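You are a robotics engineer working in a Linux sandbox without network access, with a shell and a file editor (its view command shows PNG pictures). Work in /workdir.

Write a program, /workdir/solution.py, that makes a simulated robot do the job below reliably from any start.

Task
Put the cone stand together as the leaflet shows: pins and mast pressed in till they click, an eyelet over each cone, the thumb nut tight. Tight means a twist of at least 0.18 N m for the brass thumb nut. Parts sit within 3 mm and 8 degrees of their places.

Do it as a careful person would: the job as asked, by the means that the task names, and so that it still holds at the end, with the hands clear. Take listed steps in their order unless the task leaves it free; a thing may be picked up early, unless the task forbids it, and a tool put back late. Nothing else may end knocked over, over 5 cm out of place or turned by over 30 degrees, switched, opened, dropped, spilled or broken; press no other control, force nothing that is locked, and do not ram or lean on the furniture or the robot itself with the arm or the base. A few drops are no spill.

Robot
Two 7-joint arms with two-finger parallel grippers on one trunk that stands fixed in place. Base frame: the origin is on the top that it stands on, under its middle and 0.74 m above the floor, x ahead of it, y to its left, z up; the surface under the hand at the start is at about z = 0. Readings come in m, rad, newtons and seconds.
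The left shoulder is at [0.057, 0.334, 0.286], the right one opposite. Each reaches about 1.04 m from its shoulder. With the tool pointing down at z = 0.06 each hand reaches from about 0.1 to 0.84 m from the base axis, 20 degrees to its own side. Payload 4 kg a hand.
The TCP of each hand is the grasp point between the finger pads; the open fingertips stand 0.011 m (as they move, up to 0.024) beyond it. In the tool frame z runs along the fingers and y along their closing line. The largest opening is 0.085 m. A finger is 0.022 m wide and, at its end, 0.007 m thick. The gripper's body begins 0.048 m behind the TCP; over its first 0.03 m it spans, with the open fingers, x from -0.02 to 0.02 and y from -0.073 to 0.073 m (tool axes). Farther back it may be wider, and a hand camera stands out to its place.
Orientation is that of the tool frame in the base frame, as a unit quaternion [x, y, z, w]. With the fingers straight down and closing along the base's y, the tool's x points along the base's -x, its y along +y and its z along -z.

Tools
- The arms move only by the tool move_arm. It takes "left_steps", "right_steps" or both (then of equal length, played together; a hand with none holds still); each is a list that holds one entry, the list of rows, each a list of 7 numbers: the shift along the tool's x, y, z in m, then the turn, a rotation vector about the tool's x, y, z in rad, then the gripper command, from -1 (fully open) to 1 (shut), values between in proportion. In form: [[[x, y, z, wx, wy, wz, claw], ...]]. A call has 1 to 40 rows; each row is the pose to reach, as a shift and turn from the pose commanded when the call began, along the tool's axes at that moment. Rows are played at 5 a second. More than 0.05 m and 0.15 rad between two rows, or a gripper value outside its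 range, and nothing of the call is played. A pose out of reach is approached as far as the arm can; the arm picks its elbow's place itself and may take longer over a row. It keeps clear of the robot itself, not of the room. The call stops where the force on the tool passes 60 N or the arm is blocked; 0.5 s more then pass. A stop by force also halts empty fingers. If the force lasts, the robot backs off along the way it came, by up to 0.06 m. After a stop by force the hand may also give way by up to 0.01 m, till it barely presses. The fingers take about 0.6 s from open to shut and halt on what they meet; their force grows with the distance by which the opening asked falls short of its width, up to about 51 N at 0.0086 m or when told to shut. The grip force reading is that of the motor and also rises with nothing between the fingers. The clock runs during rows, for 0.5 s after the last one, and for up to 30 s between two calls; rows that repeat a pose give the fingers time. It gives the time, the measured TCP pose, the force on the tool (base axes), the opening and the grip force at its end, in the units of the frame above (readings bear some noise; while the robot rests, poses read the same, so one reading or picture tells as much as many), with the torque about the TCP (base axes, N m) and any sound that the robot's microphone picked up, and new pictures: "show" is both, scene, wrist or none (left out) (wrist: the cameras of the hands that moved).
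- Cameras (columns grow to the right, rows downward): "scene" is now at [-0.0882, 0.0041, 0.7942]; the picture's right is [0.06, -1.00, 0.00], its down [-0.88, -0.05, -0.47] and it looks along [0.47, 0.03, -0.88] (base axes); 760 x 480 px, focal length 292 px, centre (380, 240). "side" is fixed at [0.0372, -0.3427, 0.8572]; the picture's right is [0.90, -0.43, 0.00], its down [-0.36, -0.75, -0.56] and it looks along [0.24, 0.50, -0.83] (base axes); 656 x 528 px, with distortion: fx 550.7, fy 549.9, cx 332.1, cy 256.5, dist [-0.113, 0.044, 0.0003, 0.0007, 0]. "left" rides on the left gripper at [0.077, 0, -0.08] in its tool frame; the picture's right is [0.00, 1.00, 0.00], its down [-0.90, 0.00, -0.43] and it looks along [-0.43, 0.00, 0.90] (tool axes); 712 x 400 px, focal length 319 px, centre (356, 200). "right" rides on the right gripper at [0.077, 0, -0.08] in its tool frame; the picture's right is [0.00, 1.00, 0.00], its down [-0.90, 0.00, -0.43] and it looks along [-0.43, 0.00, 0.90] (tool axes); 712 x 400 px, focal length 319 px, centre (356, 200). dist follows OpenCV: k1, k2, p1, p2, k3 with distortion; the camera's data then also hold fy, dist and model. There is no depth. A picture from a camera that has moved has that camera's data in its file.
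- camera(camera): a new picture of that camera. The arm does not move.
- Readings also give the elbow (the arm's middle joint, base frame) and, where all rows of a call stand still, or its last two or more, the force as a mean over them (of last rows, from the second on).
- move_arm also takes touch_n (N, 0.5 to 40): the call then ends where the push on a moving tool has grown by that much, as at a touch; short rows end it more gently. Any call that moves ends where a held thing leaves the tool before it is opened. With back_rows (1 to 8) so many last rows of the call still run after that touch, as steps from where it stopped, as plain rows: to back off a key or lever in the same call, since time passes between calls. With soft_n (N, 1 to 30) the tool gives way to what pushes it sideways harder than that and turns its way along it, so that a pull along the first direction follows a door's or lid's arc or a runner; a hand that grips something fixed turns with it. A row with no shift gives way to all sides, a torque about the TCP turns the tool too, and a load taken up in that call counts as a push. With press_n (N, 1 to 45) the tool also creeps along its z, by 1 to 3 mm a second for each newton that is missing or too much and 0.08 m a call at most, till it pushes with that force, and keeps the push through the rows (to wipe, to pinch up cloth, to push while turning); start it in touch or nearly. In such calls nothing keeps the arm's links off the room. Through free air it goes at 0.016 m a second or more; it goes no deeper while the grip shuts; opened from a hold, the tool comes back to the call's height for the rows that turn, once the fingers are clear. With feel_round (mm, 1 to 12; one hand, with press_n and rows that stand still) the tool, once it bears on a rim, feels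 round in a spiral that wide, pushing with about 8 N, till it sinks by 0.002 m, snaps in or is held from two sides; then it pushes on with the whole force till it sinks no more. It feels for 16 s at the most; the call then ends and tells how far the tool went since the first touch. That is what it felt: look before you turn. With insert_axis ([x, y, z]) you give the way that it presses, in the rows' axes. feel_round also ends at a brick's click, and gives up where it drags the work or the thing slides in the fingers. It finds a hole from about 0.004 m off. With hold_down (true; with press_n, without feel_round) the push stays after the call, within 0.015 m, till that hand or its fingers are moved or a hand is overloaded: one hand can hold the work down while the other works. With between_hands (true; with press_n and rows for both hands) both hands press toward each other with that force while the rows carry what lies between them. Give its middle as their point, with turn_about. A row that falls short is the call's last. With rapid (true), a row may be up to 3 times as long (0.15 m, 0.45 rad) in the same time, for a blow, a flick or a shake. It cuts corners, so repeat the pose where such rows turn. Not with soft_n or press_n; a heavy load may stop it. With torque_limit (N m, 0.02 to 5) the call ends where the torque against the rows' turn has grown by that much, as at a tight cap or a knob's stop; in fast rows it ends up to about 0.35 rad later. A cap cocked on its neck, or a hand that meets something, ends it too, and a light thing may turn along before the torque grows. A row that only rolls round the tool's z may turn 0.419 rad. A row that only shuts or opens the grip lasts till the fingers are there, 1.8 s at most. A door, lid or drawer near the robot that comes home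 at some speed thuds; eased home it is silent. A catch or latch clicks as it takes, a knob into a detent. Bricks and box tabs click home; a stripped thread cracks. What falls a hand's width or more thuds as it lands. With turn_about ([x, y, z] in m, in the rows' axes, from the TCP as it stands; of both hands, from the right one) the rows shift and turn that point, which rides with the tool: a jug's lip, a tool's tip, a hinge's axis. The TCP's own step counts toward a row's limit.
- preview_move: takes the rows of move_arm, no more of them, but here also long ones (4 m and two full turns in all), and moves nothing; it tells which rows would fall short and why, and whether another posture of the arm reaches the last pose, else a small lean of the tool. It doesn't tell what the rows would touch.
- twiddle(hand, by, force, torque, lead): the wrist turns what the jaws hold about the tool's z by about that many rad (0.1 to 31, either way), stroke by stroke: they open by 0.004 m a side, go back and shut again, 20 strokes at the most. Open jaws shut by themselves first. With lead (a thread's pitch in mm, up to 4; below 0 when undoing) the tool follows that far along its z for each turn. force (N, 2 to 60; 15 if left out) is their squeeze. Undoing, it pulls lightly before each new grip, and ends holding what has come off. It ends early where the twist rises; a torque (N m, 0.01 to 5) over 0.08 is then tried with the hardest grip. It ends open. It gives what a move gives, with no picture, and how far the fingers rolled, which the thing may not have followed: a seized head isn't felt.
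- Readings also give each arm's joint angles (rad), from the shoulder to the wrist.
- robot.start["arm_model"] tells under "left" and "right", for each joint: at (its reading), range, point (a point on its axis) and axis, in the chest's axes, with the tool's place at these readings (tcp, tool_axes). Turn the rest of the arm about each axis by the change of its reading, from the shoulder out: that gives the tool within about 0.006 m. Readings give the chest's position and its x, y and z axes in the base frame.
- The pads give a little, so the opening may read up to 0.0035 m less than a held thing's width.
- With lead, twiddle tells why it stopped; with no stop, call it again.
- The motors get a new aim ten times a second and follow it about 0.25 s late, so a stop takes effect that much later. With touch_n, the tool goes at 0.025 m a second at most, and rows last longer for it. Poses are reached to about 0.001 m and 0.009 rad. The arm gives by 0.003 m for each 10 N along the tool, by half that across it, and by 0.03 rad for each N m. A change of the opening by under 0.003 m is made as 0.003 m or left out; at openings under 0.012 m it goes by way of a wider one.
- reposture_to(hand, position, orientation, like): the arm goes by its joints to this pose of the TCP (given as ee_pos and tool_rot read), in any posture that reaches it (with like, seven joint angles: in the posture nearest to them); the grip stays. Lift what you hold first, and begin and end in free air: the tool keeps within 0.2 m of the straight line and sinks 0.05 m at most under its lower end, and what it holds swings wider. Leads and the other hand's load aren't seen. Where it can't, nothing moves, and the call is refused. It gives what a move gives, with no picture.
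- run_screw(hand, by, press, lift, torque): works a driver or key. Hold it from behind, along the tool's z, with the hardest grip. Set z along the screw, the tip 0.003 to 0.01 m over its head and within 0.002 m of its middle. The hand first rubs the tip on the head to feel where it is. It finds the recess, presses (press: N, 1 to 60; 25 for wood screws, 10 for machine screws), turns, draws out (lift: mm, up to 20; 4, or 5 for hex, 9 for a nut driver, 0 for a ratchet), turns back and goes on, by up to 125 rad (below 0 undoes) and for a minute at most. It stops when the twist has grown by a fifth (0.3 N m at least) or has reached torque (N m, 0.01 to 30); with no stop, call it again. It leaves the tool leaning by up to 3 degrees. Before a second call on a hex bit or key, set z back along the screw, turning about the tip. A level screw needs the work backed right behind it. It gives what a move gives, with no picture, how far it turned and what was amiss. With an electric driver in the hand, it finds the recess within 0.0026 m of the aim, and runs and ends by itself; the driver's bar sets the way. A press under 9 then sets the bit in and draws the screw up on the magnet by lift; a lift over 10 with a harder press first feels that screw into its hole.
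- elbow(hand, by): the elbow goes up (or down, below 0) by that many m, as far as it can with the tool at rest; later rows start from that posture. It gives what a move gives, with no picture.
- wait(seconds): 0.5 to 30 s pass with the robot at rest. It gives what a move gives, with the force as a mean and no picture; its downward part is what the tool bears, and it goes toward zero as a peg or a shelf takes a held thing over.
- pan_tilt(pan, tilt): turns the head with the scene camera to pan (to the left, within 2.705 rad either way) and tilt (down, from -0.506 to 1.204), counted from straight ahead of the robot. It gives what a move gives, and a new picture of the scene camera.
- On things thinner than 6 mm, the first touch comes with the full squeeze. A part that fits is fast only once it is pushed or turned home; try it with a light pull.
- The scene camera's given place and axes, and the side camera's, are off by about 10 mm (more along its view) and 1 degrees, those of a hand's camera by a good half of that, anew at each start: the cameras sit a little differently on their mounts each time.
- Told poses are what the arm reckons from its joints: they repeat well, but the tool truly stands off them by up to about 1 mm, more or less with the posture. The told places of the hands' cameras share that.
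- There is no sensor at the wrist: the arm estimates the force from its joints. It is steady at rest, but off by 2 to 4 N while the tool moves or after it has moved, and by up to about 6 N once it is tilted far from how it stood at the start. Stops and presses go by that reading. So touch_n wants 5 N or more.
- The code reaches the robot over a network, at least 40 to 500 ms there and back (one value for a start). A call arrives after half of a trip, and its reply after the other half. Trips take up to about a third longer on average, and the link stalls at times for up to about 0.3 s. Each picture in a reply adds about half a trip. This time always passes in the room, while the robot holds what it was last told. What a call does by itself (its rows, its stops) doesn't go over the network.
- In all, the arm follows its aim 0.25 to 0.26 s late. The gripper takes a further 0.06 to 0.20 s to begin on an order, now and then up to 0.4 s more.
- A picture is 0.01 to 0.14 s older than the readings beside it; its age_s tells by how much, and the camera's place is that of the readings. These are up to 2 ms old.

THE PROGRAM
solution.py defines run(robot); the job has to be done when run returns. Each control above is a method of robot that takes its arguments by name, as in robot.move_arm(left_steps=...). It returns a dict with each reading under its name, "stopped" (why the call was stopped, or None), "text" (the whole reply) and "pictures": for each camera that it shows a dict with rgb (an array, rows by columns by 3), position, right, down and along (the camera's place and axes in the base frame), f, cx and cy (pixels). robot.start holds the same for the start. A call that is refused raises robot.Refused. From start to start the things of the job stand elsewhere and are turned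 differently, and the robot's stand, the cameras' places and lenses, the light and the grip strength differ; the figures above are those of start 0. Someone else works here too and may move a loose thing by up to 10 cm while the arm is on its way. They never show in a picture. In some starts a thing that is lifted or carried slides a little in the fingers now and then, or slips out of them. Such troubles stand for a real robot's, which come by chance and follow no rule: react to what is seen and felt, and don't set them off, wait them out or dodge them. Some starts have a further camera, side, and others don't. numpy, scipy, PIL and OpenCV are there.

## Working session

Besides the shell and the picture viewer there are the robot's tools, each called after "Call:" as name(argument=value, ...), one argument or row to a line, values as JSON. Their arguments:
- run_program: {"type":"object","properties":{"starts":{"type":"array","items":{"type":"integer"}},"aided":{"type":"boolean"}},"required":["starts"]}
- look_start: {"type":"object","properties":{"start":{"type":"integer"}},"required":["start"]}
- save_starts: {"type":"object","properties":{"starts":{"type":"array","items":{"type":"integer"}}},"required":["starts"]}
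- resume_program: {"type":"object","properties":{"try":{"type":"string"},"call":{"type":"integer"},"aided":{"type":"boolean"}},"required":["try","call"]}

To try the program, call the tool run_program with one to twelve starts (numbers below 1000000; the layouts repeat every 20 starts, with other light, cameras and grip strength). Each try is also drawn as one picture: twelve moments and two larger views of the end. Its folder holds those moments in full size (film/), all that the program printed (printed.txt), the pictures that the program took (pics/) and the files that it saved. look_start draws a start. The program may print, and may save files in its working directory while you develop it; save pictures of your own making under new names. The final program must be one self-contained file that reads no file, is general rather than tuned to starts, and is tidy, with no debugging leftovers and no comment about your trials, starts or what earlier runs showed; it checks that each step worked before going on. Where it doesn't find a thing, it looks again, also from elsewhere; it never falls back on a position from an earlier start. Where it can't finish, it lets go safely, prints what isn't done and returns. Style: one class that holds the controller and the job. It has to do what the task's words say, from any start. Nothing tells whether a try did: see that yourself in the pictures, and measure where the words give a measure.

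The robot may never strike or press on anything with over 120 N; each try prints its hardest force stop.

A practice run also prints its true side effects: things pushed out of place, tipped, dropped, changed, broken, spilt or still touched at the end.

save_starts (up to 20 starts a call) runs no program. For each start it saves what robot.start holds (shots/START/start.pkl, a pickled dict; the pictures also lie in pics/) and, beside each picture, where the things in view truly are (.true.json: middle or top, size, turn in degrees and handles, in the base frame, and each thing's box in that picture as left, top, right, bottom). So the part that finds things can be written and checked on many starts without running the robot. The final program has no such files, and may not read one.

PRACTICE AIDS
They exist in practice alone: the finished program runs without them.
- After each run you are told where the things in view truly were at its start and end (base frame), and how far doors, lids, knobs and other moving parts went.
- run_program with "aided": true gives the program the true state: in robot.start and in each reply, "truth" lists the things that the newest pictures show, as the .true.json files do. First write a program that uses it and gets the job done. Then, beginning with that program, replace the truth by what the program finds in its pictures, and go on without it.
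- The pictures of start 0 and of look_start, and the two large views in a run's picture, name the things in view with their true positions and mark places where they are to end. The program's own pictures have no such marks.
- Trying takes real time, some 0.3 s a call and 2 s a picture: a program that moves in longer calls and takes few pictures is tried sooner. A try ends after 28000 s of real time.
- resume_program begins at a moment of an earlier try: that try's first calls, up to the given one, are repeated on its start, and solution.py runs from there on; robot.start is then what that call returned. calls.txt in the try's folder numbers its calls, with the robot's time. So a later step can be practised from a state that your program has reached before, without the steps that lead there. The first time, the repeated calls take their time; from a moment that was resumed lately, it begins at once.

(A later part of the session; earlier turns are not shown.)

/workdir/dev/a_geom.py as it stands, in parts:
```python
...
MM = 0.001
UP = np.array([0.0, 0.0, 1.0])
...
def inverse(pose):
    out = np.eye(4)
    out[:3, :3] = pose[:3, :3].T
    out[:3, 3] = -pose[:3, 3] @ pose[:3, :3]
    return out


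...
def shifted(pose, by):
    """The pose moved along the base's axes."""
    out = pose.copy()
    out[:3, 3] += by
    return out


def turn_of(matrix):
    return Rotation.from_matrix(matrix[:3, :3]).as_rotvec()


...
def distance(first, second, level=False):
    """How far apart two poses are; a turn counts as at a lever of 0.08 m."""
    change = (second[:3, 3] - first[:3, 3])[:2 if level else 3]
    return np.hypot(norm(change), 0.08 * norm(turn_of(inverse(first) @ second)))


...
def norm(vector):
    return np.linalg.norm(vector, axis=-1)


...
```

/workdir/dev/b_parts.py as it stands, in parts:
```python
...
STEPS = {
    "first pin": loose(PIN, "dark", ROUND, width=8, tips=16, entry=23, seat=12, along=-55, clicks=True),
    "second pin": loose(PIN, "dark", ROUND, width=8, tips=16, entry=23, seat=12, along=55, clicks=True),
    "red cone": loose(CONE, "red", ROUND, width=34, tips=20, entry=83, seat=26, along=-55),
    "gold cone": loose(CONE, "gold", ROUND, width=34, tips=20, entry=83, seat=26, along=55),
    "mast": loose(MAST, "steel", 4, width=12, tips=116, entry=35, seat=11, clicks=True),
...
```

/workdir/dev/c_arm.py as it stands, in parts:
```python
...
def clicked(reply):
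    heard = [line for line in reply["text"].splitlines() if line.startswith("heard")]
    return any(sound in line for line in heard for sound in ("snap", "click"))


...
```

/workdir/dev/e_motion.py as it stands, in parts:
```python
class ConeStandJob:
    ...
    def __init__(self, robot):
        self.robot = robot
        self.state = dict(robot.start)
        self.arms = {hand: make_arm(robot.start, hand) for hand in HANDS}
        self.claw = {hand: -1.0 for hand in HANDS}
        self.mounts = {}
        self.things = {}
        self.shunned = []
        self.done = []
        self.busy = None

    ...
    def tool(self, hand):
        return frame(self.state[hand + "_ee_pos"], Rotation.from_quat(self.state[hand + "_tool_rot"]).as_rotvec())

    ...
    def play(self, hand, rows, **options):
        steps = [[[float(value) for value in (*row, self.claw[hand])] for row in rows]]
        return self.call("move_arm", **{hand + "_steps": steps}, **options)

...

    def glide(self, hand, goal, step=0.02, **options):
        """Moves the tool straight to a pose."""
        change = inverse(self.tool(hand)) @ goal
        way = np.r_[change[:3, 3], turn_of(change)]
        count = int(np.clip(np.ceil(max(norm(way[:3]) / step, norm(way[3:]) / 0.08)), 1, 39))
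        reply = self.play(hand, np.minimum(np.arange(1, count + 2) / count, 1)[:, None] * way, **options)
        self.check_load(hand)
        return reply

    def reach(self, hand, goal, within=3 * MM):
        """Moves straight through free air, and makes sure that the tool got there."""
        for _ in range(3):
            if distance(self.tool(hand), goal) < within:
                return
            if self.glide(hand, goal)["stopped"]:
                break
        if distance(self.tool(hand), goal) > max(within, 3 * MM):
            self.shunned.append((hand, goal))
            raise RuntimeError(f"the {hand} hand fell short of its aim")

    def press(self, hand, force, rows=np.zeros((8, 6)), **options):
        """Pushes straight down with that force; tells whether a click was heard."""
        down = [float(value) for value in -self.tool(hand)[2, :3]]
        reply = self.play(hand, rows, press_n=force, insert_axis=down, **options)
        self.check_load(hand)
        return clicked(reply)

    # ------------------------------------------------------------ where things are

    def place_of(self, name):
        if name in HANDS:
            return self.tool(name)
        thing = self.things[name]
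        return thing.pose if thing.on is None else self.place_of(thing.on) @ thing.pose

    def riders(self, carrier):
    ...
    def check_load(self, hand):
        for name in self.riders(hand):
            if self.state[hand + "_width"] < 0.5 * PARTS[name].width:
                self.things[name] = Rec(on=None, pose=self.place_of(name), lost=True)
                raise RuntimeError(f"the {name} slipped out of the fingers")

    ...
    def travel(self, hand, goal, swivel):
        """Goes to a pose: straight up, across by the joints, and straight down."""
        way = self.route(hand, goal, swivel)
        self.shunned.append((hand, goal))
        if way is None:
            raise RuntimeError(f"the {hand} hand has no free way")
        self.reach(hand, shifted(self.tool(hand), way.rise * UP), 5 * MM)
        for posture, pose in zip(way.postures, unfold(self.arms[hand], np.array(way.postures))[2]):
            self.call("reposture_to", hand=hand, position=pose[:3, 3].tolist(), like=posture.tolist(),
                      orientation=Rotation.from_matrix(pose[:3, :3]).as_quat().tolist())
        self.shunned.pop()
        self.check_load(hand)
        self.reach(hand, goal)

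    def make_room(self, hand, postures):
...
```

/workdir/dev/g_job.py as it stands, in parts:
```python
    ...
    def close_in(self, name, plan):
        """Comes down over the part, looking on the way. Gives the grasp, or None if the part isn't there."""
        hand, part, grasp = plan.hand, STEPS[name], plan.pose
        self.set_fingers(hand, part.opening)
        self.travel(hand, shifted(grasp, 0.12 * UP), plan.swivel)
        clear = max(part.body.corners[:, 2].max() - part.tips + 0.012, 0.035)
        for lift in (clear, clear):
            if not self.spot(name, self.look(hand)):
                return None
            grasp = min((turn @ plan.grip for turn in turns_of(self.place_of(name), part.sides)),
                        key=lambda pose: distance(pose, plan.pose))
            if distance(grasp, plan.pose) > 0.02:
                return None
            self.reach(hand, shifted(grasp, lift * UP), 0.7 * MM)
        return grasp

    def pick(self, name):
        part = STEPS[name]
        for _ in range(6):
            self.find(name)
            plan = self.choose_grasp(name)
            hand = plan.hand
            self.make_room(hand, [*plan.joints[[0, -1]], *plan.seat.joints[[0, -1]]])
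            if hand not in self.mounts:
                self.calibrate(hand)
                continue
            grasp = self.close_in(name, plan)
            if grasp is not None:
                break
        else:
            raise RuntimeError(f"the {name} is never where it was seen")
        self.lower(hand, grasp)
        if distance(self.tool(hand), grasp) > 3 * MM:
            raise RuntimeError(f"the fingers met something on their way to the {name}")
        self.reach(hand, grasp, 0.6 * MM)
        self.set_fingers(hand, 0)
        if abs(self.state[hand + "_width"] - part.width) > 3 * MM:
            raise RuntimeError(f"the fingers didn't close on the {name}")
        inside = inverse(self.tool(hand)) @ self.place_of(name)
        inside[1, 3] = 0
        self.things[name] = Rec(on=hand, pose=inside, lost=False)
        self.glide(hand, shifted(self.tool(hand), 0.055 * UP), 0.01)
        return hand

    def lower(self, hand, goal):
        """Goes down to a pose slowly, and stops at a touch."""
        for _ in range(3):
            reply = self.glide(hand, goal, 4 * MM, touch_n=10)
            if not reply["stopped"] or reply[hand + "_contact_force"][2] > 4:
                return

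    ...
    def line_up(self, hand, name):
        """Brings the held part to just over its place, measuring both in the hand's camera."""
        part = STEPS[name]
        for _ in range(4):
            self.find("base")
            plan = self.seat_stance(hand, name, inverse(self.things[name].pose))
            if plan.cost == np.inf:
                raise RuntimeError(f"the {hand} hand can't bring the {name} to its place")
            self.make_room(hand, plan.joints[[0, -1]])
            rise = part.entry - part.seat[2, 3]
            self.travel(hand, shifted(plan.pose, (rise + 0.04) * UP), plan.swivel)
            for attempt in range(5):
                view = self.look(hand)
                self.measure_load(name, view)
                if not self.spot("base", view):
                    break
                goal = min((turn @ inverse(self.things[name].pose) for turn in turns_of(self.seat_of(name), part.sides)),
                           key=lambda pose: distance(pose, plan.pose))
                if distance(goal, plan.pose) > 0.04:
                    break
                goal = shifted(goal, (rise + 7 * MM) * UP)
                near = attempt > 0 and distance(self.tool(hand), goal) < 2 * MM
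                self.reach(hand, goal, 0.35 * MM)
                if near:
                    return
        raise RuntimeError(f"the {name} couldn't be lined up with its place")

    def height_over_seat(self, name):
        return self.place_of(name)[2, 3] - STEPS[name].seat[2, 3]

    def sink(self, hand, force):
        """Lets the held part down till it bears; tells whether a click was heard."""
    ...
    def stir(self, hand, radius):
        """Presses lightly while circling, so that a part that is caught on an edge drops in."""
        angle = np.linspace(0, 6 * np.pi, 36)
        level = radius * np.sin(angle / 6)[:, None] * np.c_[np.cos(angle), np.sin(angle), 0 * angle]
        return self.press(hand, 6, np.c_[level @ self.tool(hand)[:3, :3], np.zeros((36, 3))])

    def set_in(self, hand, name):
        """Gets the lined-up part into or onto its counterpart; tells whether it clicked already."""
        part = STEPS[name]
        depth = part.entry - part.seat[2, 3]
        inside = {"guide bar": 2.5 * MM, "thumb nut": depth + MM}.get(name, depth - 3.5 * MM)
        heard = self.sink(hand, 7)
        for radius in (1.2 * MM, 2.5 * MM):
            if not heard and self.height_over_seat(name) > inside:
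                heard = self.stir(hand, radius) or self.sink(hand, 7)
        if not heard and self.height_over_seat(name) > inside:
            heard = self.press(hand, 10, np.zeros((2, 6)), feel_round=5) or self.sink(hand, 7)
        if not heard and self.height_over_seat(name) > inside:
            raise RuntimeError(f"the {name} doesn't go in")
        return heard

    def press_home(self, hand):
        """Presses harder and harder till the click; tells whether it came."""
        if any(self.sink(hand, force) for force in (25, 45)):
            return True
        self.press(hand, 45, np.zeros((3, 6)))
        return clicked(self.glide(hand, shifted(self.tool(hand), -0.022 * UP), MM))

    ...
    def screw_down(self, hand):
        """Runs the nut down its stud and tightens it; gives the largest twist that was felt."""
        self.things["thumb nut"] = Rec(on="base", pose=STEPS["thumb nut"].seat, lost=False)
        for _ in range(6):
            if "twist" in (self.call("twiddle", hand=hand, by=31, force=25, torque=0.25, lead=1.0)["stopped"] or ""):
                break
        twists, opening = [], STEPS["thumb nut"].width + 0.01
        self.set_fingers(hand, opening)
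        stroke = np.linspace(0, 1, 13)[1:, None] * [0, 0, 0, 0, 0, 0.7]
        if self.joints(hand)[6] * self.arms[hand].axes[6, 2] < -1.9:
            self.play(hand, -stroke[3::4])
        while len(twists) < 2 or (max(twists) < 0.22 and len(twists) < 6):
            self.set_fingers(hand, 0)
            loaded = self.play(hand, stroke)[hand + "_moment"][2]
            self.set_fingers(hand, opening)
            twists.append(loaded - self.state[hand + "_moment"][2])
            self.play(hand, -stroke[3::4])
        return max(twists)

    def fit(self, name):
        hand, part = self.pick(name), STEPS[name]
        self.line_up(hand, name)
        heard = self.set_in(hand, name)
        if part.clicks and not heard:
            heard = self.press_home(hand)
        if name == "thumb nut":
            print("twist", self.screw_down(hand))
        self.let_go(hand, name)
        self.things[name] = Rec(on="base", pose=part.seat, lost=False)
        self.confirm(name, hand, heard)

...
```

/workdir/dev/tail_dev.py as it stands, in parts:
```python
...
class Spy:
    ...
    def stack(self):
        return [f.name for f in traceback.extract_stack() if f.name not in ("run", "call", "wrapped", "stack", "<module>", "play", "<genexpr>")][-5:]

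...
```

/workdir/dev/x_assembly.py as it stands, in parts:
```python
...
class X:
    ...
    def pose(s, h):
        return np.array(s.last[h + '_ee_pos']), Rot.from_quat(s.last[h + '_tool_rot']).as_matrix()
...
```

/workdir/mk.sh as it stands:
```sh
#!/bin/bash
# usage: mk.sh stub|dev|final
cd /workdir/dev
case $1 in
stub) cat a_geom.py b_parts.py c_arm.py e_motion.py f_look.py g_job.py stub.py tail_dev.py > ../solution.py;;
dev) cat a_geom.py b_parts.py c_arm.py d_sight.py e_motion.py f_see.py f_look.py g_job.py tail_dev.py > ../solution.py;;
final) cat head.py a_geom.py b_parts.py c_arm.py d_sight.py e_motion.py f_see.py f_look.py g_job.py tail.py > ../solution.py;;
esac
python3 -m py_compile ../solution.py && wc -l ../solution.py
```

```bash
cd /workdir; cat > lg.sh <<'E'
#!/bin/bash
sed -E 's/_run_module_as_main\///; s/_run_code\///; s/ move_arm//; s/ cpu 0\.[0-9]//; s/fit\///; s/\/glide//; s/, /,/g' $1/log.txt
E
chmod +x lg.sh; ./lg.sh runs/009_start0 | sed -n '76,400p' | grep -E "set_in|press_home|let_go|screw|pick/set_fingers" | cut -c1-200; echo; ./lg.sh runs/009_start1 | grep -E "set_in|press_home|let_go" | cut -c1-170 | head -44
```

```text
76 t 198 press_home/sink/press r {'press_n': 25} [0.2015,-0.0189,0.0564] w 0.008 F [-8.2,-3.6,24.4] Mz -0.01  
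77 t 200 press_home/sink/press r {'press_n': 45} [0.2024,-0.0196,0.0503] w 0.008 F [-10.3,-7.5,43.7] Mz -0.05  heard: snap
78 t 202 let_go/set_fingers r  [0.2023,-0.0201,0.0502] w 0.0284 F [0.1,1.6,0.5] Mz -0.02  
79 t 204 let_go/reach r  [0.2056,-0.0181,0.114] w 0.0284 F [0.3,2.9,-0.1] Mz -0.05  
80 t 205 let_go/reach r  [0.202,-0.02,0.1302] w 0.0284 F [1.5,2.8,-0.7] Mz -0.1  
97 t 226 pick/set_fingers r  [0.2449,0.2245,0.0434] w 0.0348 F [1.2,0.4,1.2] Mz -0.07  
109 t 246 set_in/sink/press r {'press_n': 7} [0.2803,0.0583,0.1145] w 0.0348 F [0.7,3.2,1.7] Mz -0.04  
110 t 249 set_in/sink/press r {'press_n': 7} [0.2803,0.0579,0.1017] w 0.0348 F [1.1,2.4,-0.2] Mz -0.09  
111 t 251 set_in/sink/press r {'press_n': 7} [0.2805,0.0581,0.0862] w 0.0348 F [0.9,2.3,1.4] Mz 0.05  
112 t 253 set_in/sink/press r {'press_n': 7} [0.2806,0.058,0.0762] w 0.0348 F [0.1,1.6,0.9] Mz 0.06  
113 t 255 set_in/sink/press r {'press_n': 7} [0.2803,0.0577,0.0693] w 0.0348 F [0.1,1.6,6.4] Mz 0.14  
114 t 258 set_in/sink/press r {'press_n': 7} [0.2803,0.0577,0.0693] w 0.0348 F [0.1,1.7,6.4] Mz 0.14  
115 t 259 let_go/set_fingers r  [0.2803,0.0577,0.0693] w 0.062 F [0.6,2.8,1.9] Mz 0.13  
116 t 261 let_go/reach r  [0.2801,0.0586,0.138] w 0.062 F [0.4,1.4,-1.4] Mz -0.07  
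124 t 276 pick/set_fingers r  [0.4208,-0.011,0.0438] w 0.0344 F [1.2,1.5,0.8] Mz 0.05  
137 t 297 set_in/sink/press r {'press_n': 7} [0.2024,-0.0201,0.1197] w 0.0344 F [0.5,1.8,1.2] Mz -0.03  
138 t 300 set_in/sink/press r {'press_n': 7} [0.2024,-0.0201,0.11] w 0.0344 F [0.7,1.3,0.9] Mz 0.08  
139 t 302 set_in/sink/press r {'press_n': 7} [0.2026,-0.0198,0.0996] w 0.0344 F [1.6,1.5,1.5] Mz -0.07  
140 t 304 set_in/sink/press r {'press_n': 7} [0.2024,-0.0195,0.0905] w 0.0344 F [1.0,1.5,1.5] Mz -0.02  
141 t 306 set_in/sink/press r {'press_n': 7} [0.2026,-0.0195,0.082] w 0.0344 F [0.3,1.7,0.7] Mz -0.01  
142 t 308 set_in/sink/press r {'press_n': 7} [0.2027,-0.0194,0.0698] w 0.0344 F [0.0,2.1,3.0] Mz -0.04  
143 t 311 set_in/sink/press r {'press_n': 7} [0.2027,-0.0193,0.0698] w 0.0344 F [-0.1,1.6,5.1] Mz -0.03  
144 t 312 let_go/set_fingers r  [0.2025,-0.0195,0.0684] w 0.0624 F [0.0,1.7,2.0] Mz -0.04  
145 t 314 let_go/reach r  [0.2022,-0.0201,0.1389] w 0.0624 F [0.3,0.4,0.3] Mz -0.09  
158 t 332 pick/set_fingers r  [0.4344,0.1057,0.1489] w 0.012 F [-0.7,1.1,1.0] Mz -0.02  
171 t 349 set_in/sink/press r {'press_n': 7} [0.2412,0.0189,0.1727] w 0.012 F [1.2,2.6,1.7] Mz 0.0  
172 t 351 set_in/sink/press r {'press_n': 7} [0.2407,0.0187,0.1622] w 0.012 F [1.6,2.3,0.5] Mz 0.07  
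173 t 353 set_in/sink/press r {'press_n': 7} [0.2412,0.0191,0.1535] w 0.012 F [-0.3,1.7,2.7] Mz 0.1  
174 t 355 set_in/sink/press r {'press_n': 7} [0.2412,0.0194,0.1535] w 0.012 F [-0.4,1.5,5.7] Mz 0.06  
175 t 358 press_home/sink/press r {'press_n': 25} [0.2418,0.0198,0.153] w 0.012 F [-1.0,-1.1,23.9] Mz 0.02  
176 t 360 press_home/sink/press r {'press_n': 45} [0.2422,0.0198,0.1482] w 0.012 F [-4.7,-8.9,49.6] Mz 0.03  heard: snap
177 t 362 let_go/set_fingers r  [0.2418,0.0189,0.1484] w 0.034 F [0.3,1.4,0.8] Mz 0.05  
178 t 364 let_go/reach r  [0.2414,0.0194,0.2236] w 0.0336 F [0.8,2.1,0.3] Mz -0.16  
179 t 365 let_go/reach r  [0.2419,0.0194,0.2435] w 0.0336 F [-0.2,1.0,-0.3] Mz -0.12  
204 t 421 pick/set_fingers l  [0.2028,-0.1831,0.0264] w 0.02 F [-0.6,1.2,0.1] Mz 0.02  
216 t 438 set_in/sink/press l {'press_n': 7} [0.2413,0.0177,0.2075] w 0.02 F [-2.4,3.6,5.6] Mz 0.15  
217 t 440 set_in/sink/press l {'press_n': 7} [0.2413,0.0179,0.2075] w 0.02 F [-2.7,3.0,7.0] Mz 0.15  
218 t 442 let_go/set_fingers l  [0.2413,0.0179,0.2074] w 0.044 F [-1.8,2.6,0.3] Mz 0.1  
219 t 443 let_go/reach l  [0.241,0.0187,0.238] w 0.044 F [-1.4,0.9,-1.5] Mz -0.02  
239 t 470 pick/set_fingers l  [0.279,-0.0893,0.0304] w 0.0248 F [-1.4,0.8,-0.8] Mz -0.04  
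251 t 489 set_in/sink/press l {'press_n': 7} [0.2411,0.018,0.2263] w 0.0248 F [-2.2,2.1,7.0] Mz 0.04  
252 t 491 set_in/sink/press l {'press_n': 7} [0.2411,0.018,0.2263] w 0.0248 F [-2.4,2.1,6.9] Mz 0.04  
253 t 557 screw_down twiddle l  [0.2409,0.0187,0.2242] w 0.0376 F [-0.1,1.3,0.1] Mz -0.16  fingers rolled: 17.977 | strokes: 6
254 t 617 screw_down twiddle l  [0.2406,0.0175,0.222] w 0.0376 F [-1.9,0.6,0.4] Mz -0.06  fingers rolled: 12.915 | strokes: 5
255 t 667 screw_down twiddle l  [0.2412,0.0186,0.2211] w 0.0376 F [-1.0,1.6,0.5] Mz -0.02  fingers rolled: 6.51 | strokes: 5 | stopped: the twist at the wrist rose to the torque asked for
256 t 668 screw_down/set_fingers l  [0.2412,0.0186,0.2211] w 0.0348 F [-1.0,1.5,0.5] Mz -0.01  
257 t 670 screw_down/set_fingers l  [0.2412,0.0186,0.2212] w 0.0248 F [-0.7,1.4,0.5] Mz -0.01  
258 t 673 screw_down l  [0.2416,0.0184,0.2212] w 0.0252 F [-2.2,1.2,-1.6] Mz 0.21  
259 t 674 screw_down/set_fingers l  [0.2416,0.0184,0.2211] w 0.0348 F [-2.3,1.7,-1.4] Mz -0.05  
260 t 675 screw_down l  [0.2414,0.019,0.221] w 0.0348 F [-0.9,0.7,0.3] Mz -0.14  
261 t 676 screw_down/set_fingers l  [0.2413,0.0185,0.2213] w 0.0252 F [-1.4,0.9,0.8] Mz -0.12  
262 t 680 screw_down l  [0.2417,0.0184,0.2213] w 0.0252 F [-1.7,1.6,0.2] Mz 0.1  
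263 t 681 screw_down/set_fingers l  [0.2416,0.0184,0.2213] w 0.0348 F [-1.7,1.9,0.4] Mz -0.1  
264 t 682 screw_down l  [0.2415,0.0183,0.2214] w 0.0348 F [-3.3,0.6,-0.9] Mz -0.17  
265 t 683 let_go/set_fingers l  [0.2415,0.0183,0.2214] w 0.0508 F [-3.3,0.4,-1.1] Mz -0.17  
266 t 684 let_go/reach l  [0.241,0.0188,0.2571] w 0.0508 F [-1.5,0.5,0.0] Mz -0.12  

37 t 70 set_in/sink/press l {'press_n': 7} [0.2712,-0.0184,0.0602] w 0.0079 F [1.3,-2.6,5.7] Mz 0.03  
38 t 72 set_in/sink/press l {'press_n': 7} [0.2712,-0.0184,0.06] w 0.0079 F [1.1,-2.3,6.9] Mz 0.03  
39 t 80 set_in/stir/press l {'press_n': 6} [0.2713,-0.0186,0.0595] w 0.0079 F [1.4,-2.1,5.1] Mz 0.02  
40 t 82 set_in/sink/press l {'press_n': 7} [0.2712,-0.0184,0.0583] w 0.0079 F [1.3,-2.1,5.8] Mz 0.05  
41 t 84 set_in/sink/press l {'press_n': 7} [0.2712,-0.0184,0.0583] w 0.0079 F [1.0,-1.6,7.9] Mz 0.05  
42 t 87 press_home/sink/press l {'press_n': 25} [0.2715,-0.0184,0.0522] w 0.0079 F [-0.9,1.4,24.8] Mz 0.19  heard: snap
43 t 88 let_go/set_fingers l  [0.2713,-0.0182,0.0521] w 0.0284 F [0.2,-1.9,0.9] Mz 0.16  
44 t 90 let_go/reach l  [0.2711,-0.0184,0.1209] w 0.0284 F [1.9,0.3,-1.6] Mz -0.03  
45 t 91 let_go/reach l  [0.2709,-0.0178,0.1321] w 0.0284 F [1.8,-2.8,-1.9] Mz -0.12  
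72 t 131 set_in/sink/press l {'press_n': 7} [0.2945,0.0895,0.0606] w 0.0079 F [-0.1,0.9,6.3] Mz 0.13  
73 t 133 set_in/sink/press l {'press_n': 7} [0.2947,0.0896,0.0597] w 0.0079 F [-0.1,1.6,6.4] Mz 0.15  
74 t 135 set_in/sink/press l {'press_n': 7} [0.2947,0.0896,0.0596] w 0.0079 F [-0.4,2.0,9.3] Mz 0.14  
75 t 138 press_home/sink/press l {'press_n': 25} [0.2948,0.0893,0.056] w 0.0079 F [-2.4,3.3,24.7] Mz 0.21  
76 t 140 press_home/sink/press l {'press_n': 25} [0.2946,0.0893,0.0525] w 0.0079 F [-1.7,1.8,25.0] Mz 0.21  heard: snap
77 t 142 let_go/set_fingers l  [0.2946,0.0893,0.0524] w 0.0284 F [1.6,-1.8,1.7] Mz 0.21  
78 t 144 let_go/reach l  [0.2944,0.0898,0.1234] w 0.0284 F [0.7,-1.3,-2.2] Mz -0.16  
79 t 145 let_go/reach l  [0.2948,0.0891,0.1322] w 0.0284 F [0.5,-2.2,0.6] Mz -0.18  
104 t 201 set_in/sink/press l {'press_n': 7} [0.2714,-0.017,0.1202] w 0.0346 F [1.1,-2.1,0.3] Mz 0.16  
105 t 203 set_in/sink/press l {'press_n': 7} [0.2714,-0.017,0.1029] w 0.0346 F [1.6,-2.7,0.2] Mz 0.04  
106 t 206 set_in/sink/press l {'press_n': 7} [0.2714,-0.017,0.0865] w 0.0346 F [1.1,-0.6,1.5] Mz 0.08  
107 t 208 set_in/sink/press l {'press_n': 7} [0.2711,-0.017,0.0736] w 0.0346 F [1.3,-0.8,0.6] Mz -0.01  
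108 t 210 set_in/sink/press l {'press_n': 7} [0.2714,-0.0171,0.0702] w 0.0346 F [-0.4,0.3,7.9] Mz -0.07  
109 t 212 set_in/sink/press l {'press_n': 7} [0.2714,-0.0172,0.0701] w 0.0346 F [-0.1,-0.2,5.6] Mz -0.07  
110 t 214 let_go/set_fingers l  [0.2714,-0.0171,0.0701] w 0.0623 F [0.7,-1.2,0.8] Mz -0.07  
111 t 216 let_go/reach l  [0.2709,-0.0169,0.1388] w 0.0623 F [1.2,-2.4,0.2] Mz -0.31  
139 t 252 set_in/sink/press l {'press_n': 7} [0.2941,0.0901,0.118] w 0.0349 F [0.4,-2.4,0.4] Mz 0.27  
140 t 254 set_in/sink/press l {'press_n': 7} [0.2938,0.0904,0.1035] w 0.0349 F [0.7,-0.9,1.3] Mz 0.22  
141 t 257 set_in/sink/press l {'press_n': 7} [0.294,0.0899,0.0951] w 0.0349 F [2.1,0.2,0.8] Mz 0.1  
142 t 259 set_in/sink/press l {'press_n': 7} [0.2939,0.0905,0.0836] w 0.0349 F [2.6,0.9,0.8] Mz 0.19  
143 t 261 set_in/sink/press l {'press_n': 7} [0.2936,0.0905,0.0728] w 0.0349 F [2.7,-1.2,0.2] Mz 0.05  
144 t 263 set_in/sink/press l {'press_n': 7} [0.2941,0.09,0.0693] w 0.0349 F [1.3,0.0,6.8] Mz 0.2  
145 t 266 set_in/sink/press l {'press_n': 7} [0.2941,0.09,0.0692] w 0.0349 F [1.3,0.1,6.9] Mz 0.19  
146 t 267 let_go/set_fingers l  [0.2941,0.09,0.0692] w 0.0623 F [2.1,-0.9,1.4] Mz 0.2  
147 t 269 let_go/reach l  [0.2945,0.0899,0.1392] w 0.0623 F [2.5,-0.5,-0.8] Mz -0.13  
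173 t 304 set_in/sink/press l {'press_n': 7} [0.2833,0.0363,0.1649] w 0.0119 F [1.7,-1.5,0.4] Mz 0.08  
174 t 307 set_in/sink/press l {'press_n': 7} [0.2834,0.036,0.1559] w 0.0119 F [2.3,-1.8,4.2] Mz 0.01  
175 t 309 set_in/sink/press l {'press_n': 7} [0.2835,0.0359,0.1559] w 0.0119 F [1.3,-1.5,6.2] Mz -0.06  
176 t 311 press_home/sink/press l {'press_n': 25} [0.2835,0.0347,0.1554] w 0.0119 F [0.5,0.5,25.8] Mz -0.09  
177 t 313 press_home/sink/press l {'press_n': 45} [0.2836,0.0341,0.1487] w 0.0119 F [-3.7,3.8,43.4] Mz 0.14  heard: snap
178 t 316 let_go/set_fingers l  [0.2824,0.0362,0.1488] w 0.0338 F [2.9,-1.2,-0.7] Mz -0.01  
179 t 318 let_go/reach l  [0.2837,0.0348,0.2232] w 0.0338 F [1.3,-2.6,-0.4] Mz -0.04  
180 t 319 let_go/reach l  [0.2824,0.0357,0.2441] w 0.0338 F [0.5,-0.4,-0.5] Mz -0.05  
219 t 391 set_in/sink/press r {'press_n': 7} [0.2817,0.0358,0.2178] w 0.0202 F [-1.3,-0.5,1.9] Mz 0.11  
220 t 393 set_in/sink/press r {'press_n': 7} [0.2822,0.0363,0.2103] w 0.0202 F [0.2,2.3,2.9] Mz 0.08  
```

```bash
cd /workdir; python3 - <<'E'
s=open('dev/e_motion.py').read()
s=s.replace("        self.mounts = {}\n","        self.aims = {}\n        self.mounts = {}\n")
i=s.index('    def glide(');j=s.index('    # ------------------------------------------------------------ where things are')
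s=s[:i]+'''    def glide(self, hand, goal, step=0.02, **options):
        """Moves the tool straight to a pose. Rows count from the last aim, where that is known."""
        change = inverse(self.aims.pop(hand, self.tool(hand))) @ goal
        way = np.r_[change[:3, 3], turn_of(change)]
        count = int(np.clip(np.ceil(max(norm(way[:3]) / step, norm(way[3:]) / 0.08)), 1, 39))
        reply = self.play(hand, np.minimum(np.arange(1, count + 2) / count, 1)[:, None] * way, **options)
        if not reply["stopped"] and distance(self.tool(hand), goal) < 1.5 * MM:
            self.aims[hand] = goal
        self.check_load(hand)
        return reply

    def reach(self, hand, goal):
        """Moves straight through free air, and makes sure that the tool got there."""
        for _ in range(3):
            if hand in self.aims and distance(self.aims[hand], goal) < 0.2 * MM:
                return
            if self.glide(hand, goal)["stopped"]:
                break
        if distance(self.tool(hand), goal) > 3 * MM:
            self.shunned.append((hand, goal))
            raise RuntimeError(f"the {hand} hand fell short of its aim")

    def press(self, hand, force, rows=np.zeros((8, 6)), **options):
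        """Pushes straight down with that force; tells whether a click was heard."""
        self.aims.pop(hand, None)
        down = [float(value) for value in -self.tool(hand)[2, :3]]
        reply = self.play(hand, rows, press_n=force, insert_axis=down, **options)
        self.check_load(hand)
        return clicked(reply)

'''+s[j:]
s=s.replace('''        self.reach(hand, shifted(self.tool(hand), way.rise * UP), 5 * MM)
''','''        if way.rise:
            self.reach(hand, shifted(self.tool(hand), way.rise * UP))
        self.aims.pop(hand, None)
''')
s=s.replace('''        self.shunned.pop()
''','''        self.shunned.pop()
        if distance(self.tool(hand), pose) < 1.5 * MM:
            self.aims[hand] = pose
''')
open('dev/e_motion.py','w').write(s)
s=open('dev/g_job.py').read()
s=s.replace("self.reach(hand, shifted(grasp, lift * UP), 0.7 * MM)","self.reach(hand, shifted(grasp, lift * UP))")
s=s.replace("        self.reach(hand, grasp, 0.6 * MM)\n","")
s=s.replace("self.reach(hand, goal, 0.35 * MM)","self.reach(hand, goal)")
s=s.replace('''        heard = self.sink(hand, 7)
        for radius''','''        force = 16 if part.clicks else 7
        if depth > 0.03:
            self.lower(hand, shifted(self.tool(hand), (2 * MM - self.height_over_seat(name)) * UP))
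        heard = self.sink(hand, 7) or (part.clicks and self.sink(hand, force))
        for radius''')
s=s.replace("self.stir(hand, radius) or self.sink(hand, 7)","self.stir(hand, radius) or self.sink(hand, force)").replace("feel_round=5) or self.sink(hand, 7)","feel_round=5) or self.sink(hand, force)")
s=s.replace("for force in (25, 45)):","for force in (30, 45)):")
s=s.replace('''            heard = self.press_home(hand)
''','''            heard = self.press_home(hand)
        if part.clicks:
            self.press(hand, 3)
''')
s=s.replace('''        self.things["thumb nut"] = Rec(on="base", pose=STEPS["thumb nut"].seat, lost=False)
''','''        self.things["thumb nut"] = Rec(on="base", pose=STEPS["thumb nut"].seat, lost=False)
        self.aims.pop(hand, None)
''')
open('dev/g_job.py','w').write(s)
s=open('dev/tail_dev.py').read()
s=s.replace('''"<genexpr>")]''','''"<genexpr>", "_run_code", "_run_module_as_main", "fit")]''')
open('dev/tail_dev.py','w').write(s)
E
./mk.sh stub; OMP_NUM_THREADS=1 python3 fake.py 2
```

```text
937 ../solution.py
2 first:l 4.4 sw-0.4 | second:l 8.9 tilt0.25 | red:l 1.1 | gold:r 1.1 | mast:l 1.2 | guide:l 1.0 | thumb:l 2.2 t 227 cpu 12 moves 26 zmax 0.42
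```

Call:
run_program(
  starts=[2,4,5,6,7,8,9,10],
  aided=true,
)

```text
start 2: the program ran to its end; ended at 514 s after 183 calls; force stops 0; side effects: none; picture: runs/010_start2/film.png
truly, at the start (base frame, m): cone stand base middle [0.203, 0.161, 0.018], turned 130.0 degrees; red thread cone middle [0.343, 0.034, 0.033], turned -15.0 degrees; gold thread cone middle [0.411, -0.215, 0.033], turned -29.0 degrees; thread guide bar middle [0.485, 0.033, 0.005], turned -71.0 degrees; spool pin middle [0.383, 0.247, 0.057], turned 95.0 degrees; spool pin middle [0.437, 0.252, 0.057], turned 95.0 degrees; square mast middle [0.492, 0.257, 0.101], turned -85.0 degrees; brass thumb nut middle [0.308, -0.155, 0.009], turned 174.0 degrees; blue large triangle patch middle [0.476, 0.57, 0.01], turned -88.0 degrees; parts block middle [0.437, 0.252, 0.016], turned 5.0 degrees; cone stand leaflet middle [0.648, 0.048, 0.133], turned -90.0 degrees; blue large triangle patch middle [0.556, 0.59, 0.01], turned -88.0 degrees; yellow large triangle patch middle [0.391, 0.6, 0.01], turned -93.0 degrees; red small triangle patch middle [0.311, 0.546, 0.01], turned -90.0 degrees; red small triangle patch middle [0.311, 0.631, 0.01], turned -90.0 degrees; yellow large triangle patch middle [0.476, 0.7, 0.01], turned -93.0 degrees
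truly, at the end (base frame, m): cone stand base middle [0.203, 0.161, 0.018], turned 130.0 degrees; red thread cone middle [0.238, 0.118, 0.059], turned 10.0 degrees; gold thread cone middle [0.167, 0.203, 0.059], turned 26.0 degrees; thread guide bar middle [0.203, 0.161, 0.186], turned -50.0 degrees; spool pin middle [0.238, 0.118, 0.048], turned 115.0 degrees; spool pin middle [0.168, 0.203, 0.048], turned -155.0 degrees; square mast middle [0.203, 0.161, 0.104], turned -140.0 degrees; brass thumb nut middle [0.203, 0.161, 0.199], turned -122.0 degrees; parts block middle [0.437, 0.252, 0.016], turned 5.0 degrees
first pin left heard [-0.4 -0.9  0. ] t 63.4
second pin left heard [ 0.4 -0.1  0. ] t 112.0
red cone left  [-0.4  0.1  0. ] t 144.6
gold cone right  [ 0.4 -0.1  0. ] t 207.4
mast left heard [0. 0. 0.] t 250.3
guide bar left  [ 0.   0.  -0.5] t 282.0
twist 0.22
thumb nut left  [ 0.   0.  -0.5] t 514.0

start 4: the program ran to its end; ended at 492 s after 185 calls; force stops 0; side effects: none; picture: runs/010_start4/film.png
truly, at the start (base frame, m): cone stand base middle [0.328, 0.104, 0.018], turned -135.0 degrees; red thread cone middle [0.103, 0.079, 0.033], turned 54.0 degrees; gold thread cone middle [0.277, -0.035, 0.033], turned 51.0 degrees; thread guide bar middle [0.42, 0.05, 0.005], turned -117.0 degrees; spool pin middle [0.444, 0.268, 0.057], turned 29.0 degrees; spool pin middle [0.471, 0.22, 0.057], turned 29.0 degrees; square mast middle [0.497, 0.172, 0.101], turned -151.0 degrees; brass thumb nut middle [0.257, 0.163, 0.009], turned -46.0 degrees; cone stand leaflet middle [0.527, -0.049, 0.133], turned -134.0 degrees; red small triangle patch middle [0.606, 0.45, 0.01], turned -135.0 degrees; parts block middle [0.471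, 0.22, 0.016], turned -61.0 degrees; red small triangle patch middle [0.666, 0.51, 0.01], turned -135.0 degrees; yellow large triangle patch middle [0.701, 0.431, 0.01], turned -138.0 degrees; blue large triangle patch middle [0.74, 0.349, 0.01], turned -133.0 degrees; red small triangle patch middle [0.726, 0.57, 0.01], turned -135.0 degrees; red small triangle patch middle [0.786, 0.51, 0.01], turned -135.0 degrees
truly, at the end (base frame, m): cone stand base middle [0.328, 0.104, 0.018], turned -135.0 degrees; red thread cone middle [0.367, 0.143, 0.059], turned 99.0 degrees; gold thread cone middle [0.289, 0.065, 0.059], turned 47.0 degrees; thread guide bar middle [0.327, 0.104, 0.186], turned -135.0 degrees; spool pin middle [0.367, 0.143, 0.048], turned -15.0 degrees; spool pin middle [0.289, 0.066, 0.048], turned 15.0 degrees; square mast middle [0.328, 0.104, 0.104], turned -135.0 degrees; brass thumb nut middle [0.328, 0.104, 0.199], turned -140.0 degrees; cone stand leaflet middle [0.527, -0.049, 0.133], turned -134.0 degrees; parts block middle [0.471, 0.22, 0.016], turned -61.0 degrees
first pin left heard [0.1 0.1 0. ] t 76.9
second pin left heard [-1.1  0.9  0. ] t 118.8
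red cone left  [ 0.1  0.1 -0. ] t 153.8
  !! load gold cone [-0.3 -1.  -3.4] tilt 0 t 175.8
gold cone left  [-0.1 -0.1 -0. ] t 190.3
mast left heard [0. 0. 0.] t 230.5
guide bar left  [ 0.   0.  -0.5] t 264.9
twist 0.29000000000000004
thumb nut left  [ 0.   0.  -0.5] t 492.2

start 5: the program ran to its end; ended at 477 s after 178 calls; force stops 0; side effects: none; picture: runs/010_start5/film.png
truly, at the start (base frame, m): cone stand base middle [0.313, -0.356, 0.018], turned -91.0 degrees; red thread cone middle [0.449, -0.401, 0.033], turned -151.0 degrees; gold thread cone middle [0.422, -0.514, 0.033], turned -4.0 degrees; thread guide bar middle [0.233, -0.638, 0.005], turned -134.0 degrees; spool pin middle [0.373, -0.184, 0.057], turned 99.0 degrees; spool pin middle [0.427, -0.175, 0.057], turned 99.0 degrees; square mast middle [0.481, -0.166, 0.101], turned -81.0 degrees; brass thumb nut middle [0.488, -0.55, 0.009], turned -137.0 degrees; cone stand leaflet middle [0.641, -0.33, 0.133], turned -90.0 degrees; parts block middle [0.427, -0.175, 0.016], turned 9.0 degrees; blue large triangle patch middle [0.476, 0.17, 0.01], turned -88.0 degrees; blue large triangle patch middle [0.556, 0.19, 0.01], turned -88.0 degrees; yellow large triangle patch middle [0.391, 0.2, 0.01], turned -93.0 degrees; red small triangle patch middle [0.311, 0.146, 0.01], turned -90.0 degrees
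truly, at the end (base frame, m): cone stand base middle [0.313, -0.356, 0.018], turned -90.0 degrees; red thread cone middle [0.313, -0.301, 0.059], turned -136.0 degrees; gold thread cone middle [0.312, -0.41, 0.059], turned 71.0 degrees; thread guide bar middle [0.313, -0.356, 0.186], turned -90.0 degrees; spool pin middle [0.314, -0.301, 0.048], turned 44.0 degrees; spool pin middle [0.313, -0.411, 0.048], turned 29.0 degrees; square mast middle [0.313, -0.356, 0.104], turned -90.0 degrees; brass thumb nut middle [0.313, -0.356, 0.199], turned -104.0 degrees; parts block middle [0.427, -0.174, 0.016], turned 9.0 degrees; cone stand leaflet middle [0.641, -0.33, 0.133], turned -90.0 degrees; red small triangle patch middle [0.396, 0.316, 0.01], turned -90.0 degrees; red small triangle patch middle [0.311, 0.316, 0.01], turned -90.0 degrees; yellow large triangle patch middle [0.476, 0.3, 0.01], turned -93.0 degrees; red small triangle patch middle [0.311, 0.231, 0.01], turned -90.0 degrees; yellow large triangle patch middle [0.391, 0.2, 0.01], turned -93.0 degrees; green square patch middle [0.209, 0.377, 0.01], turned -87.0 degrees
  !! load first pin [1.  1.7 0.6] tilt 0 t 45.8
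first pin right heard [0. 0. 0.] t 63.9
second pin right heard [ 1. -0.  0.] t 106.5
  !! load red cone [ 1.6 -0.3 -0.1] tilt 0 t 124.6
red cone right  [ 0.  0. -0.] t 139.1
  !! load gold cone [ 1.3 -1.9 -3.5] tilt 0 t 158.8
gold cone right  [-1.  1. -0.] t 173.5
  !! load mast [ 1.3 -1.2 -0.8] tilt 0 t 194.2
mast right heard [0. 0. 0.] t 214.7
guide bar right  [ 0.   0.  -0.5] t 256.0
  !! load thumb nut [ 1.5 -0.9 -0.7] tilt 1 t 275.3
twist 0.35
thumb nut right  [ 0.   0.  -0.5] t 476.4

start 6: the program ran to its end; ended at 340 s after 177 calls; force stops 0; side effects: none; picture: runs/010_start6/film.png
truly, at the start (base frame, m): cone stand base middle [0.244, -0.137, 0.018], turned 105.0 degrees; red thread cone middle [0.473, -0.495, 0.033], turned 49.0 degrees; gold thread cone middle [0.374, -0.185, 0.033], turned -106.0 degrees; thread guide bar middle [0.258, -0.311, 0.005], turned 1.0 degrees; spool pin middle [0.296, 0.074, 0.057], turned 82.0 degrees; spool pin middle [0.35, 0.066, 0.057], turned 82.0 degrees; square mast middle [0.405, 0.059, 0.101], turned -98.0 degrees; brass thumb nut middle [0.418, -0.408, 0.009], turned 39.0 degrees; parts block middle [0.35, 0.066, 0.016], turned -8.0 degrees; cone stand leaflet middle [0.59, -0.208, 0.133], turned -93.0 degrees; blue large triangle patch middle [0.506, 0.34, 0.01], turned -88.0 degrees; blue large triangle patch middle [0.426, 0.32, 0.01], turned -88.0 degrees; yellow large triangle patch middle [0.341, 0.35, 0.01], turned -93.0 degrees; red small triangle patch middle [0.261, 0.296, 0.01], turned -90.0 degrees
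truly, at the end (base frame, m): cone stand base middle [0.244, -0.137, 0.018], turned 105.0 degrees; red thread cone middle [0.258, -0.19, 0.059], turned 49.0 degrees; gold thread cone middle [0.23, -0.084, 0.059], turned -151.0 degrees; thread guide bar middle [0.244, -0.138, 0.186], turned -74.0 degrees; spool pin middle [0.259, -0.19, 0.048], turned 15.0 degrees; spool pin middle [0.23, -0.084, 0.048], turned 120.0 degrees; square mast middle [0.244, -0.137, 0.104], turned -75.0 degrees; brass thumb nut middle [0.397, -0.255, 0.009], turned 101.0 degrees; cone stand leaflet middle [0.59, -0.208, 0.133], turned -93.0 degrees; yellow large triangle patch middle [0.341, 0.35, 0.01], turned -93.0 degrees; blue large triangle patch middle [0.426, 0.32, 0.01], turned -88.0 degrees; red small triangle patch middle [0.261, 0.381, 0.01], turned -90.0 degrees; red small triangle patch middle [0.261, 0.296, 0.01], turned -90.0 degrees; yellow large triangle patch middle [0.426, 0.45, 0.01], turned -93.0 degrees; red small triangle patch middle [0.346, 0.466, 0.01], turned -90.0 degrees; blue large triangle patch middle [0.506, 0.34, 0.01], turned -88.0 degrees
first pin right heard [0.8 0.1 0. ] t 83.8
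second pin right heard [ 0.2 -0.1  0. ] t 129.7
red cone right  [-0.2  0.1  0. ] t 164.9
gold cone right  [0.2 0.9 0. ] t 200.6
  !! load mast [  0.2  -0.9 -20.6] tilt 0 t 222.0
mast right heard [0. 0. 0.] t 244.0
guide bar left  [ 0.  -1.  -0.5] t 317.2
FAILED the thumb nut slipped out of the fingers t 339.3 call 174

start 7: the program ran to its end; ended at 135 s after 64 calls; force stops 0; side effects: none; picture: runs/010_start7/film.png
truly, at the start (base frame, m): cone stand base middle [0.286, 0.074, 0.018], turned -42.0 degrees; red thread cone middle [0.207, -0.072, 0.033], turned -103.0 degrees; gold thread cone middle [0.141, -0.164, 0.033], turned -56.0 degrees; thread guide bar middle [0.055, 0.107, 0.005], turned -41.0 degrees; spool pin middle [0.314, 0.322, 0.057], turned 78.0 degrees; spool pin middle [0.368, 0.31, 0.057], turned 78.0 degrees; square mast middle [0.421, 0.299, 0.101], turned -102.0 degrees; brass thumb nut middle [0.364, 0.159, 0.009], turned 125.0 degrees; cone stand leaflet middle [0.49, -0.058, 0.133], turned -136.0 degrees; red small triangle patch middle [0.571, 0.485, 0.01], turned -135.0 degrees; red small triangle patch middle [0.631, 0.545, 0.01], turned -135.0 degrees; yellow large triangle patch middle [0.665, 0.466, 0.01], turned -138.0 degrees; parts block middle [0.368, 0.31, 0.016], turned -12.0 degrees; red small triangle patch middle [0.691, 0.605, 0.01], turned -135.0 degrees; blue large triangle patch middle [0.704, 0.385, 0.01], turned -133.0 degrees; red small triangle patch middle [0.751, 0.545, 0.01], turned -135.0 degrees
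truly, at the end (base frame, m): cone stand base middle [0.286, 0.074, 0.018], turned -42.0 degrees; red thread cone middle [0.207, -0.072, 0.033], turned -103.0 degrees; gold thread cone middle [0.141, -0.164, 0.033], turned -56.0 degrees; thread guide bar middle [0.055, 0.107, 0.005], turned -41.0 degrees; spool pin middle [0.245, 0.111, 0.048], turned 63.0 degrees; spool pin middle [0.327, 0.038, 0.048], turned 41.0 degrees; square mast middle [0.421, 0.299, 0.101], turned -102.0 degrees; brass thumb nut middle [0.364, 0.159, 0.009], turned 125.0 degrees; cone stand leaflet middle [0.49, -0.058, 0.133], turned -136.0 degrees; parts block middle [0.368, 0.31, 0.016], turned -12.0 degrees
first pin left heard [-0.1  0.2  0. ] t 71.8
second pin left heard [0.1 0.8 0. ] t 118.6
FAILED the right hand fell short of its aim t 134.5 call 61

start 8: the program ran to its end; ended at 536 s after 195 calls; force stops 0; side effects: none; picture: runs/010_start8/film.png
truly, at the start (base frame, m): cone stand base middle [0.292, 0.191, 0.018], turned -5.0 degrees; red thread cone middle [0.358, 0.054, 0.033], turned -16.0 degrees; gold thread cone middle [0.258, -0.016, 0.033], turned -1.0 degrees; thread guide bar middle [0.25, -0.112, 0.005], turned -127.0 degrees; spool pin middle [0.226, 0.324, 0.057], turned 127.0 degrees; spool pin middle [0.27, 0.357, 0.057], turned 127.0 degrees; square mast middle [0.314, 0.391, 0.101], turned -53.0 degrees; brass thumb nut middle [0.293, 0.054, 0.009], turned -51.0 degrees; blue large triangle patch middle [0.426, 0.62, 0.01], turned -88.0 degrees; yellow large triangle patch middle [0.34, 0.65, 0.01], turned -93.0 degrees; blue large triangle patch middle [0.505, 0.64, 0.01], turned -88.0 degrees; yellow large triangle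 patch middle [0.425, 0.75, 0.01], turned -93.0 degrees; red small triangle patch middle [0.26, 0.597, 0.01], turned -90.0 degrees; red small triangle patch middle [0.345, 0.767, 0.01], turned -90.0 degrees; cone stand leaflet middle [0.572, 0.073, 0.133], turned -96.0 degrees; parts block middle [0.27, 0.357, 0.016], turned 37.0 degrees
truly, at the end (base frame, m): cone stand base middle [0.292, 0.191, 0.018], turned -5.0 degrees; red thread cone middle [0.237, 0.196, 0.059], turned -5.0 degrees; gold thread cone middle [0.346, 0.187, 0.059], turned 69.0 degrees; thread guide bar middle [0.292, 0.191, 0.186], turned -5.0 degrees; spool pin middle [0.237, 0.196, 0.048], turned 160.0 degrees; spool pin middle [0.347, 0.186, 0.048], turned 115.0 degrees; square mast middle [0.292, 0.191, 0.104], turned -95.0 degrees; brass thumb nut middle [0.292, 0.191, 0.199], turned 1.0 degrees; parts block middle [0.27, 0.357, 0.016], turned 37.0 degrees; cone stand leaflet middle [0.572, 0.073, 0.133], turned -96.0 degrees
first pin right heard [-0.2 -0.8  0. ] t 64.6
second pin right heard [ 0.2 -0.2  0. ] t 123.1
  !! moved red cone [0.358 0.054 0.   ] [ 0.352 -0.011  0.   ] t 129.1
red cone right  [-0.2  0.2 -0. ] t 161.8
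gold cone right  [-0.8 -0.2 -0. ] t 198.7
mast left heard [0. 0. 0.] t 274.4
guide bar left  [ 0.   0.  -0.5] t 311.7
twist 0.31
thumb nut left  [ 0.   0.  -0.5] t 535.5

start 9: the program ran to its end; ended at 601 s after 195 calls; force stops 0; side effects: none; picture: runs/010_start9/film.png
truly, at the start (base frame, m): cone stand base middle [0.231, 0.009, 0.018], turned -135.0 degrees; red thread cone middle [0.127, 0.085, 0.033], turned -26.0 degrees; gold thread cone middle [0.375, -0.01, 0.033], turned -120.0 degrees; thread guide bar middle [0.086, -0.128, 0.005], turned -143.0 degrees; spool pin middle [0.31, 0.236, 0.057], turned 81.0 degrees; spool pin middle [0.364, 0.227, 0.057], turned 81.0 degrees; square mast middle [0.418, 0.219, 0.101], turned -99.0 degrees; brass thumb nut middle [0.267, -0.116, 0.009], turned -15.0 degrees; cone stand leaflet middle [0.454, -0.131, 0.133], turned -134.0 degrees; parts block middle [0.364, 0.227, 0.016], turned -9.0 degrees; red small triangle patch middle [0.535, 0.379, 0.01], turned -135.0 degrees; yellow large triangle patch middle [0.63, 0.36, 0.01], turned -138.0 degrees; red small triangle patch middle [0.595, 0.439, 0.01], turned -135.0 degrees; blue large triangle patch middle [0.669, 0.279, 0.01], turned -133.0 degrees; red small triangle patch middle [0.656, 0.499, 0.01], turned -135.0 degrees; red small triangle patch middle [0.716, 0.439, 0.01], turned -135.0 degrees
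truly, at the end (base frame, m): cone stand base middle [0.231, 0.009, 0.018], turned -135.0 degrees; red thread cone middle [0.271, 0.048, 0.059], turned -72.0 degrees; gold thread cone middle [0.193, -0.029, 0.059], turned 165.0 degrees; thread guide bar middle [0.231, 0.009, 0.186], turned -135.0 degrees; spool pin middle [0.27, 0.048, 0.048], turned 30.0 degrees; spool pin middle [0.193, -0.03, 0.048], turned 15.0 degrees; square mast middle [0.231, 0.009, 0.104], turned -45.0 degrees; brass thumb nut middle [0.231, 0.009, 0.199], turned -140.0 degrees; cone stand leaflet middle [0.454, -0.131, 0.133], turned -134.0 degrees; parts block middle [0.364, 0.227, 0.016], turned -9.0 degrees
first pin right heard [0.1 0.1 0. ] t 86.3
second pin right heard [ 0.9 -0.1  0. ] t 140.4
red cone right  [ 1.1  0.1 -0. ] t 178.5
gold cone right  [ 0.9  0.9 -0. ] t 223.2
mast right heard [0. 0. 0.] t 269.3
guide bar left  [ 1.   0.  -0.5] t 350.8
twist 0.28
thumb nut left  [ 0.   0.  -0.5] t 600.2

start 10: the program ran to its end; ended at 527 s after 192 calls; force stops 0; side effects: none; picture: runs/010_start10/film.png
truly, at the start (base frame, m): cone stand base middle [0.236, 0.072, 0.018], turned 119.0 degrees; red thread cone middle [0.222, -0.095, 0.033], turned 141.0 degrees; gold thread cone middle [0.335, -0.24, 0.033], turned -132.0 degrees; thread guide bar middle [0.165, -0.223, 0.005], turned -51.0 degrees; spool pin middle [0.296, 0.235, 0.057], turned 96.0 degrees; spool pin middle [0.35, 0.241, 0.057], turned 96.0 degrees; square mast middle [0.405, 0.247, 0.101], turned -84.0 degrees; brass thumb nut middle [0.384, 0.16, 0.009], turned 83.0 degrees; parts block middle [0.35, 0.241, 0.016], turned 6.0 degrees; cone stand leaflet middle [0.569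, 0.028, 0.133], turned -89.0 degrees; blue large triangle patch middle [0.426, 0.52, 0.01], turned -88.0 degrees; blue large triangle patch middle [0.506, 0.54, 0.01], turned -88.0 degrees; yellow large triangle patch middle [0.341, 0.55, 0.01], turned -93.0 degrees; red small triangle patch middle [0.261, 0.496, 0.01], turned -90.0 degrees; red small triangle patch middle [0.261, 0.581, 0.01], turned -90.0 degrees; yellow large triangle patch middle [0.426, 0.65, 0.01], turned -93.0 degrees
truly, at the end (base frame, m): cone stand base middle [0.236, 0.072, 0.018], turned 119.0 degrees; red thread cone middle [0.263, 0.024, 0.059], turned 140.0 degrees; gold thread cone middle [0.21, 0.12, 0.059], turned -120.0 degrees; thread guide bar middle [0.236, 0.072, 0.186], turned -61.0 degrees; spool pin middle [0.262, 0.024, 0.048], turned 44.0 degrees; spool pin middle [0.21, 0.12, 0.048], turned 144.0 degrees; square mast middle [0.236, 0.072, 0.104], turned -151.0 degrees; brass thumb nut middle [0.236, 0.072, 0.199], turned 166.0 degrees; parts block middle [0.35, 0.241, 0.016], turned 6.0 degrees; cone stand leaflet middle [0.569, 0.028, 0.133], turned -89.0 degrees
first pin right heard [0.3 0.1 0. ] t 80.4
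second pin right heard [ 0.7 -0.1  0. ] t 123.8
red cone right  [ 0.3  0.1 -0. ] t 158.3
  !! load gold cone [ 0.1 -0.6 -2.8] tilt 0 t 178.9
gold cone right  [ 0.7 -0.1 -0. ] t 193.2
mast left heard [0. 0. 0.] t 265.9
guide bar left  [ 0.   0.  -0.5] t 302.8
twist 0.39
thumb nut left  [ 0.   0.  -0.5] t 527.0
```

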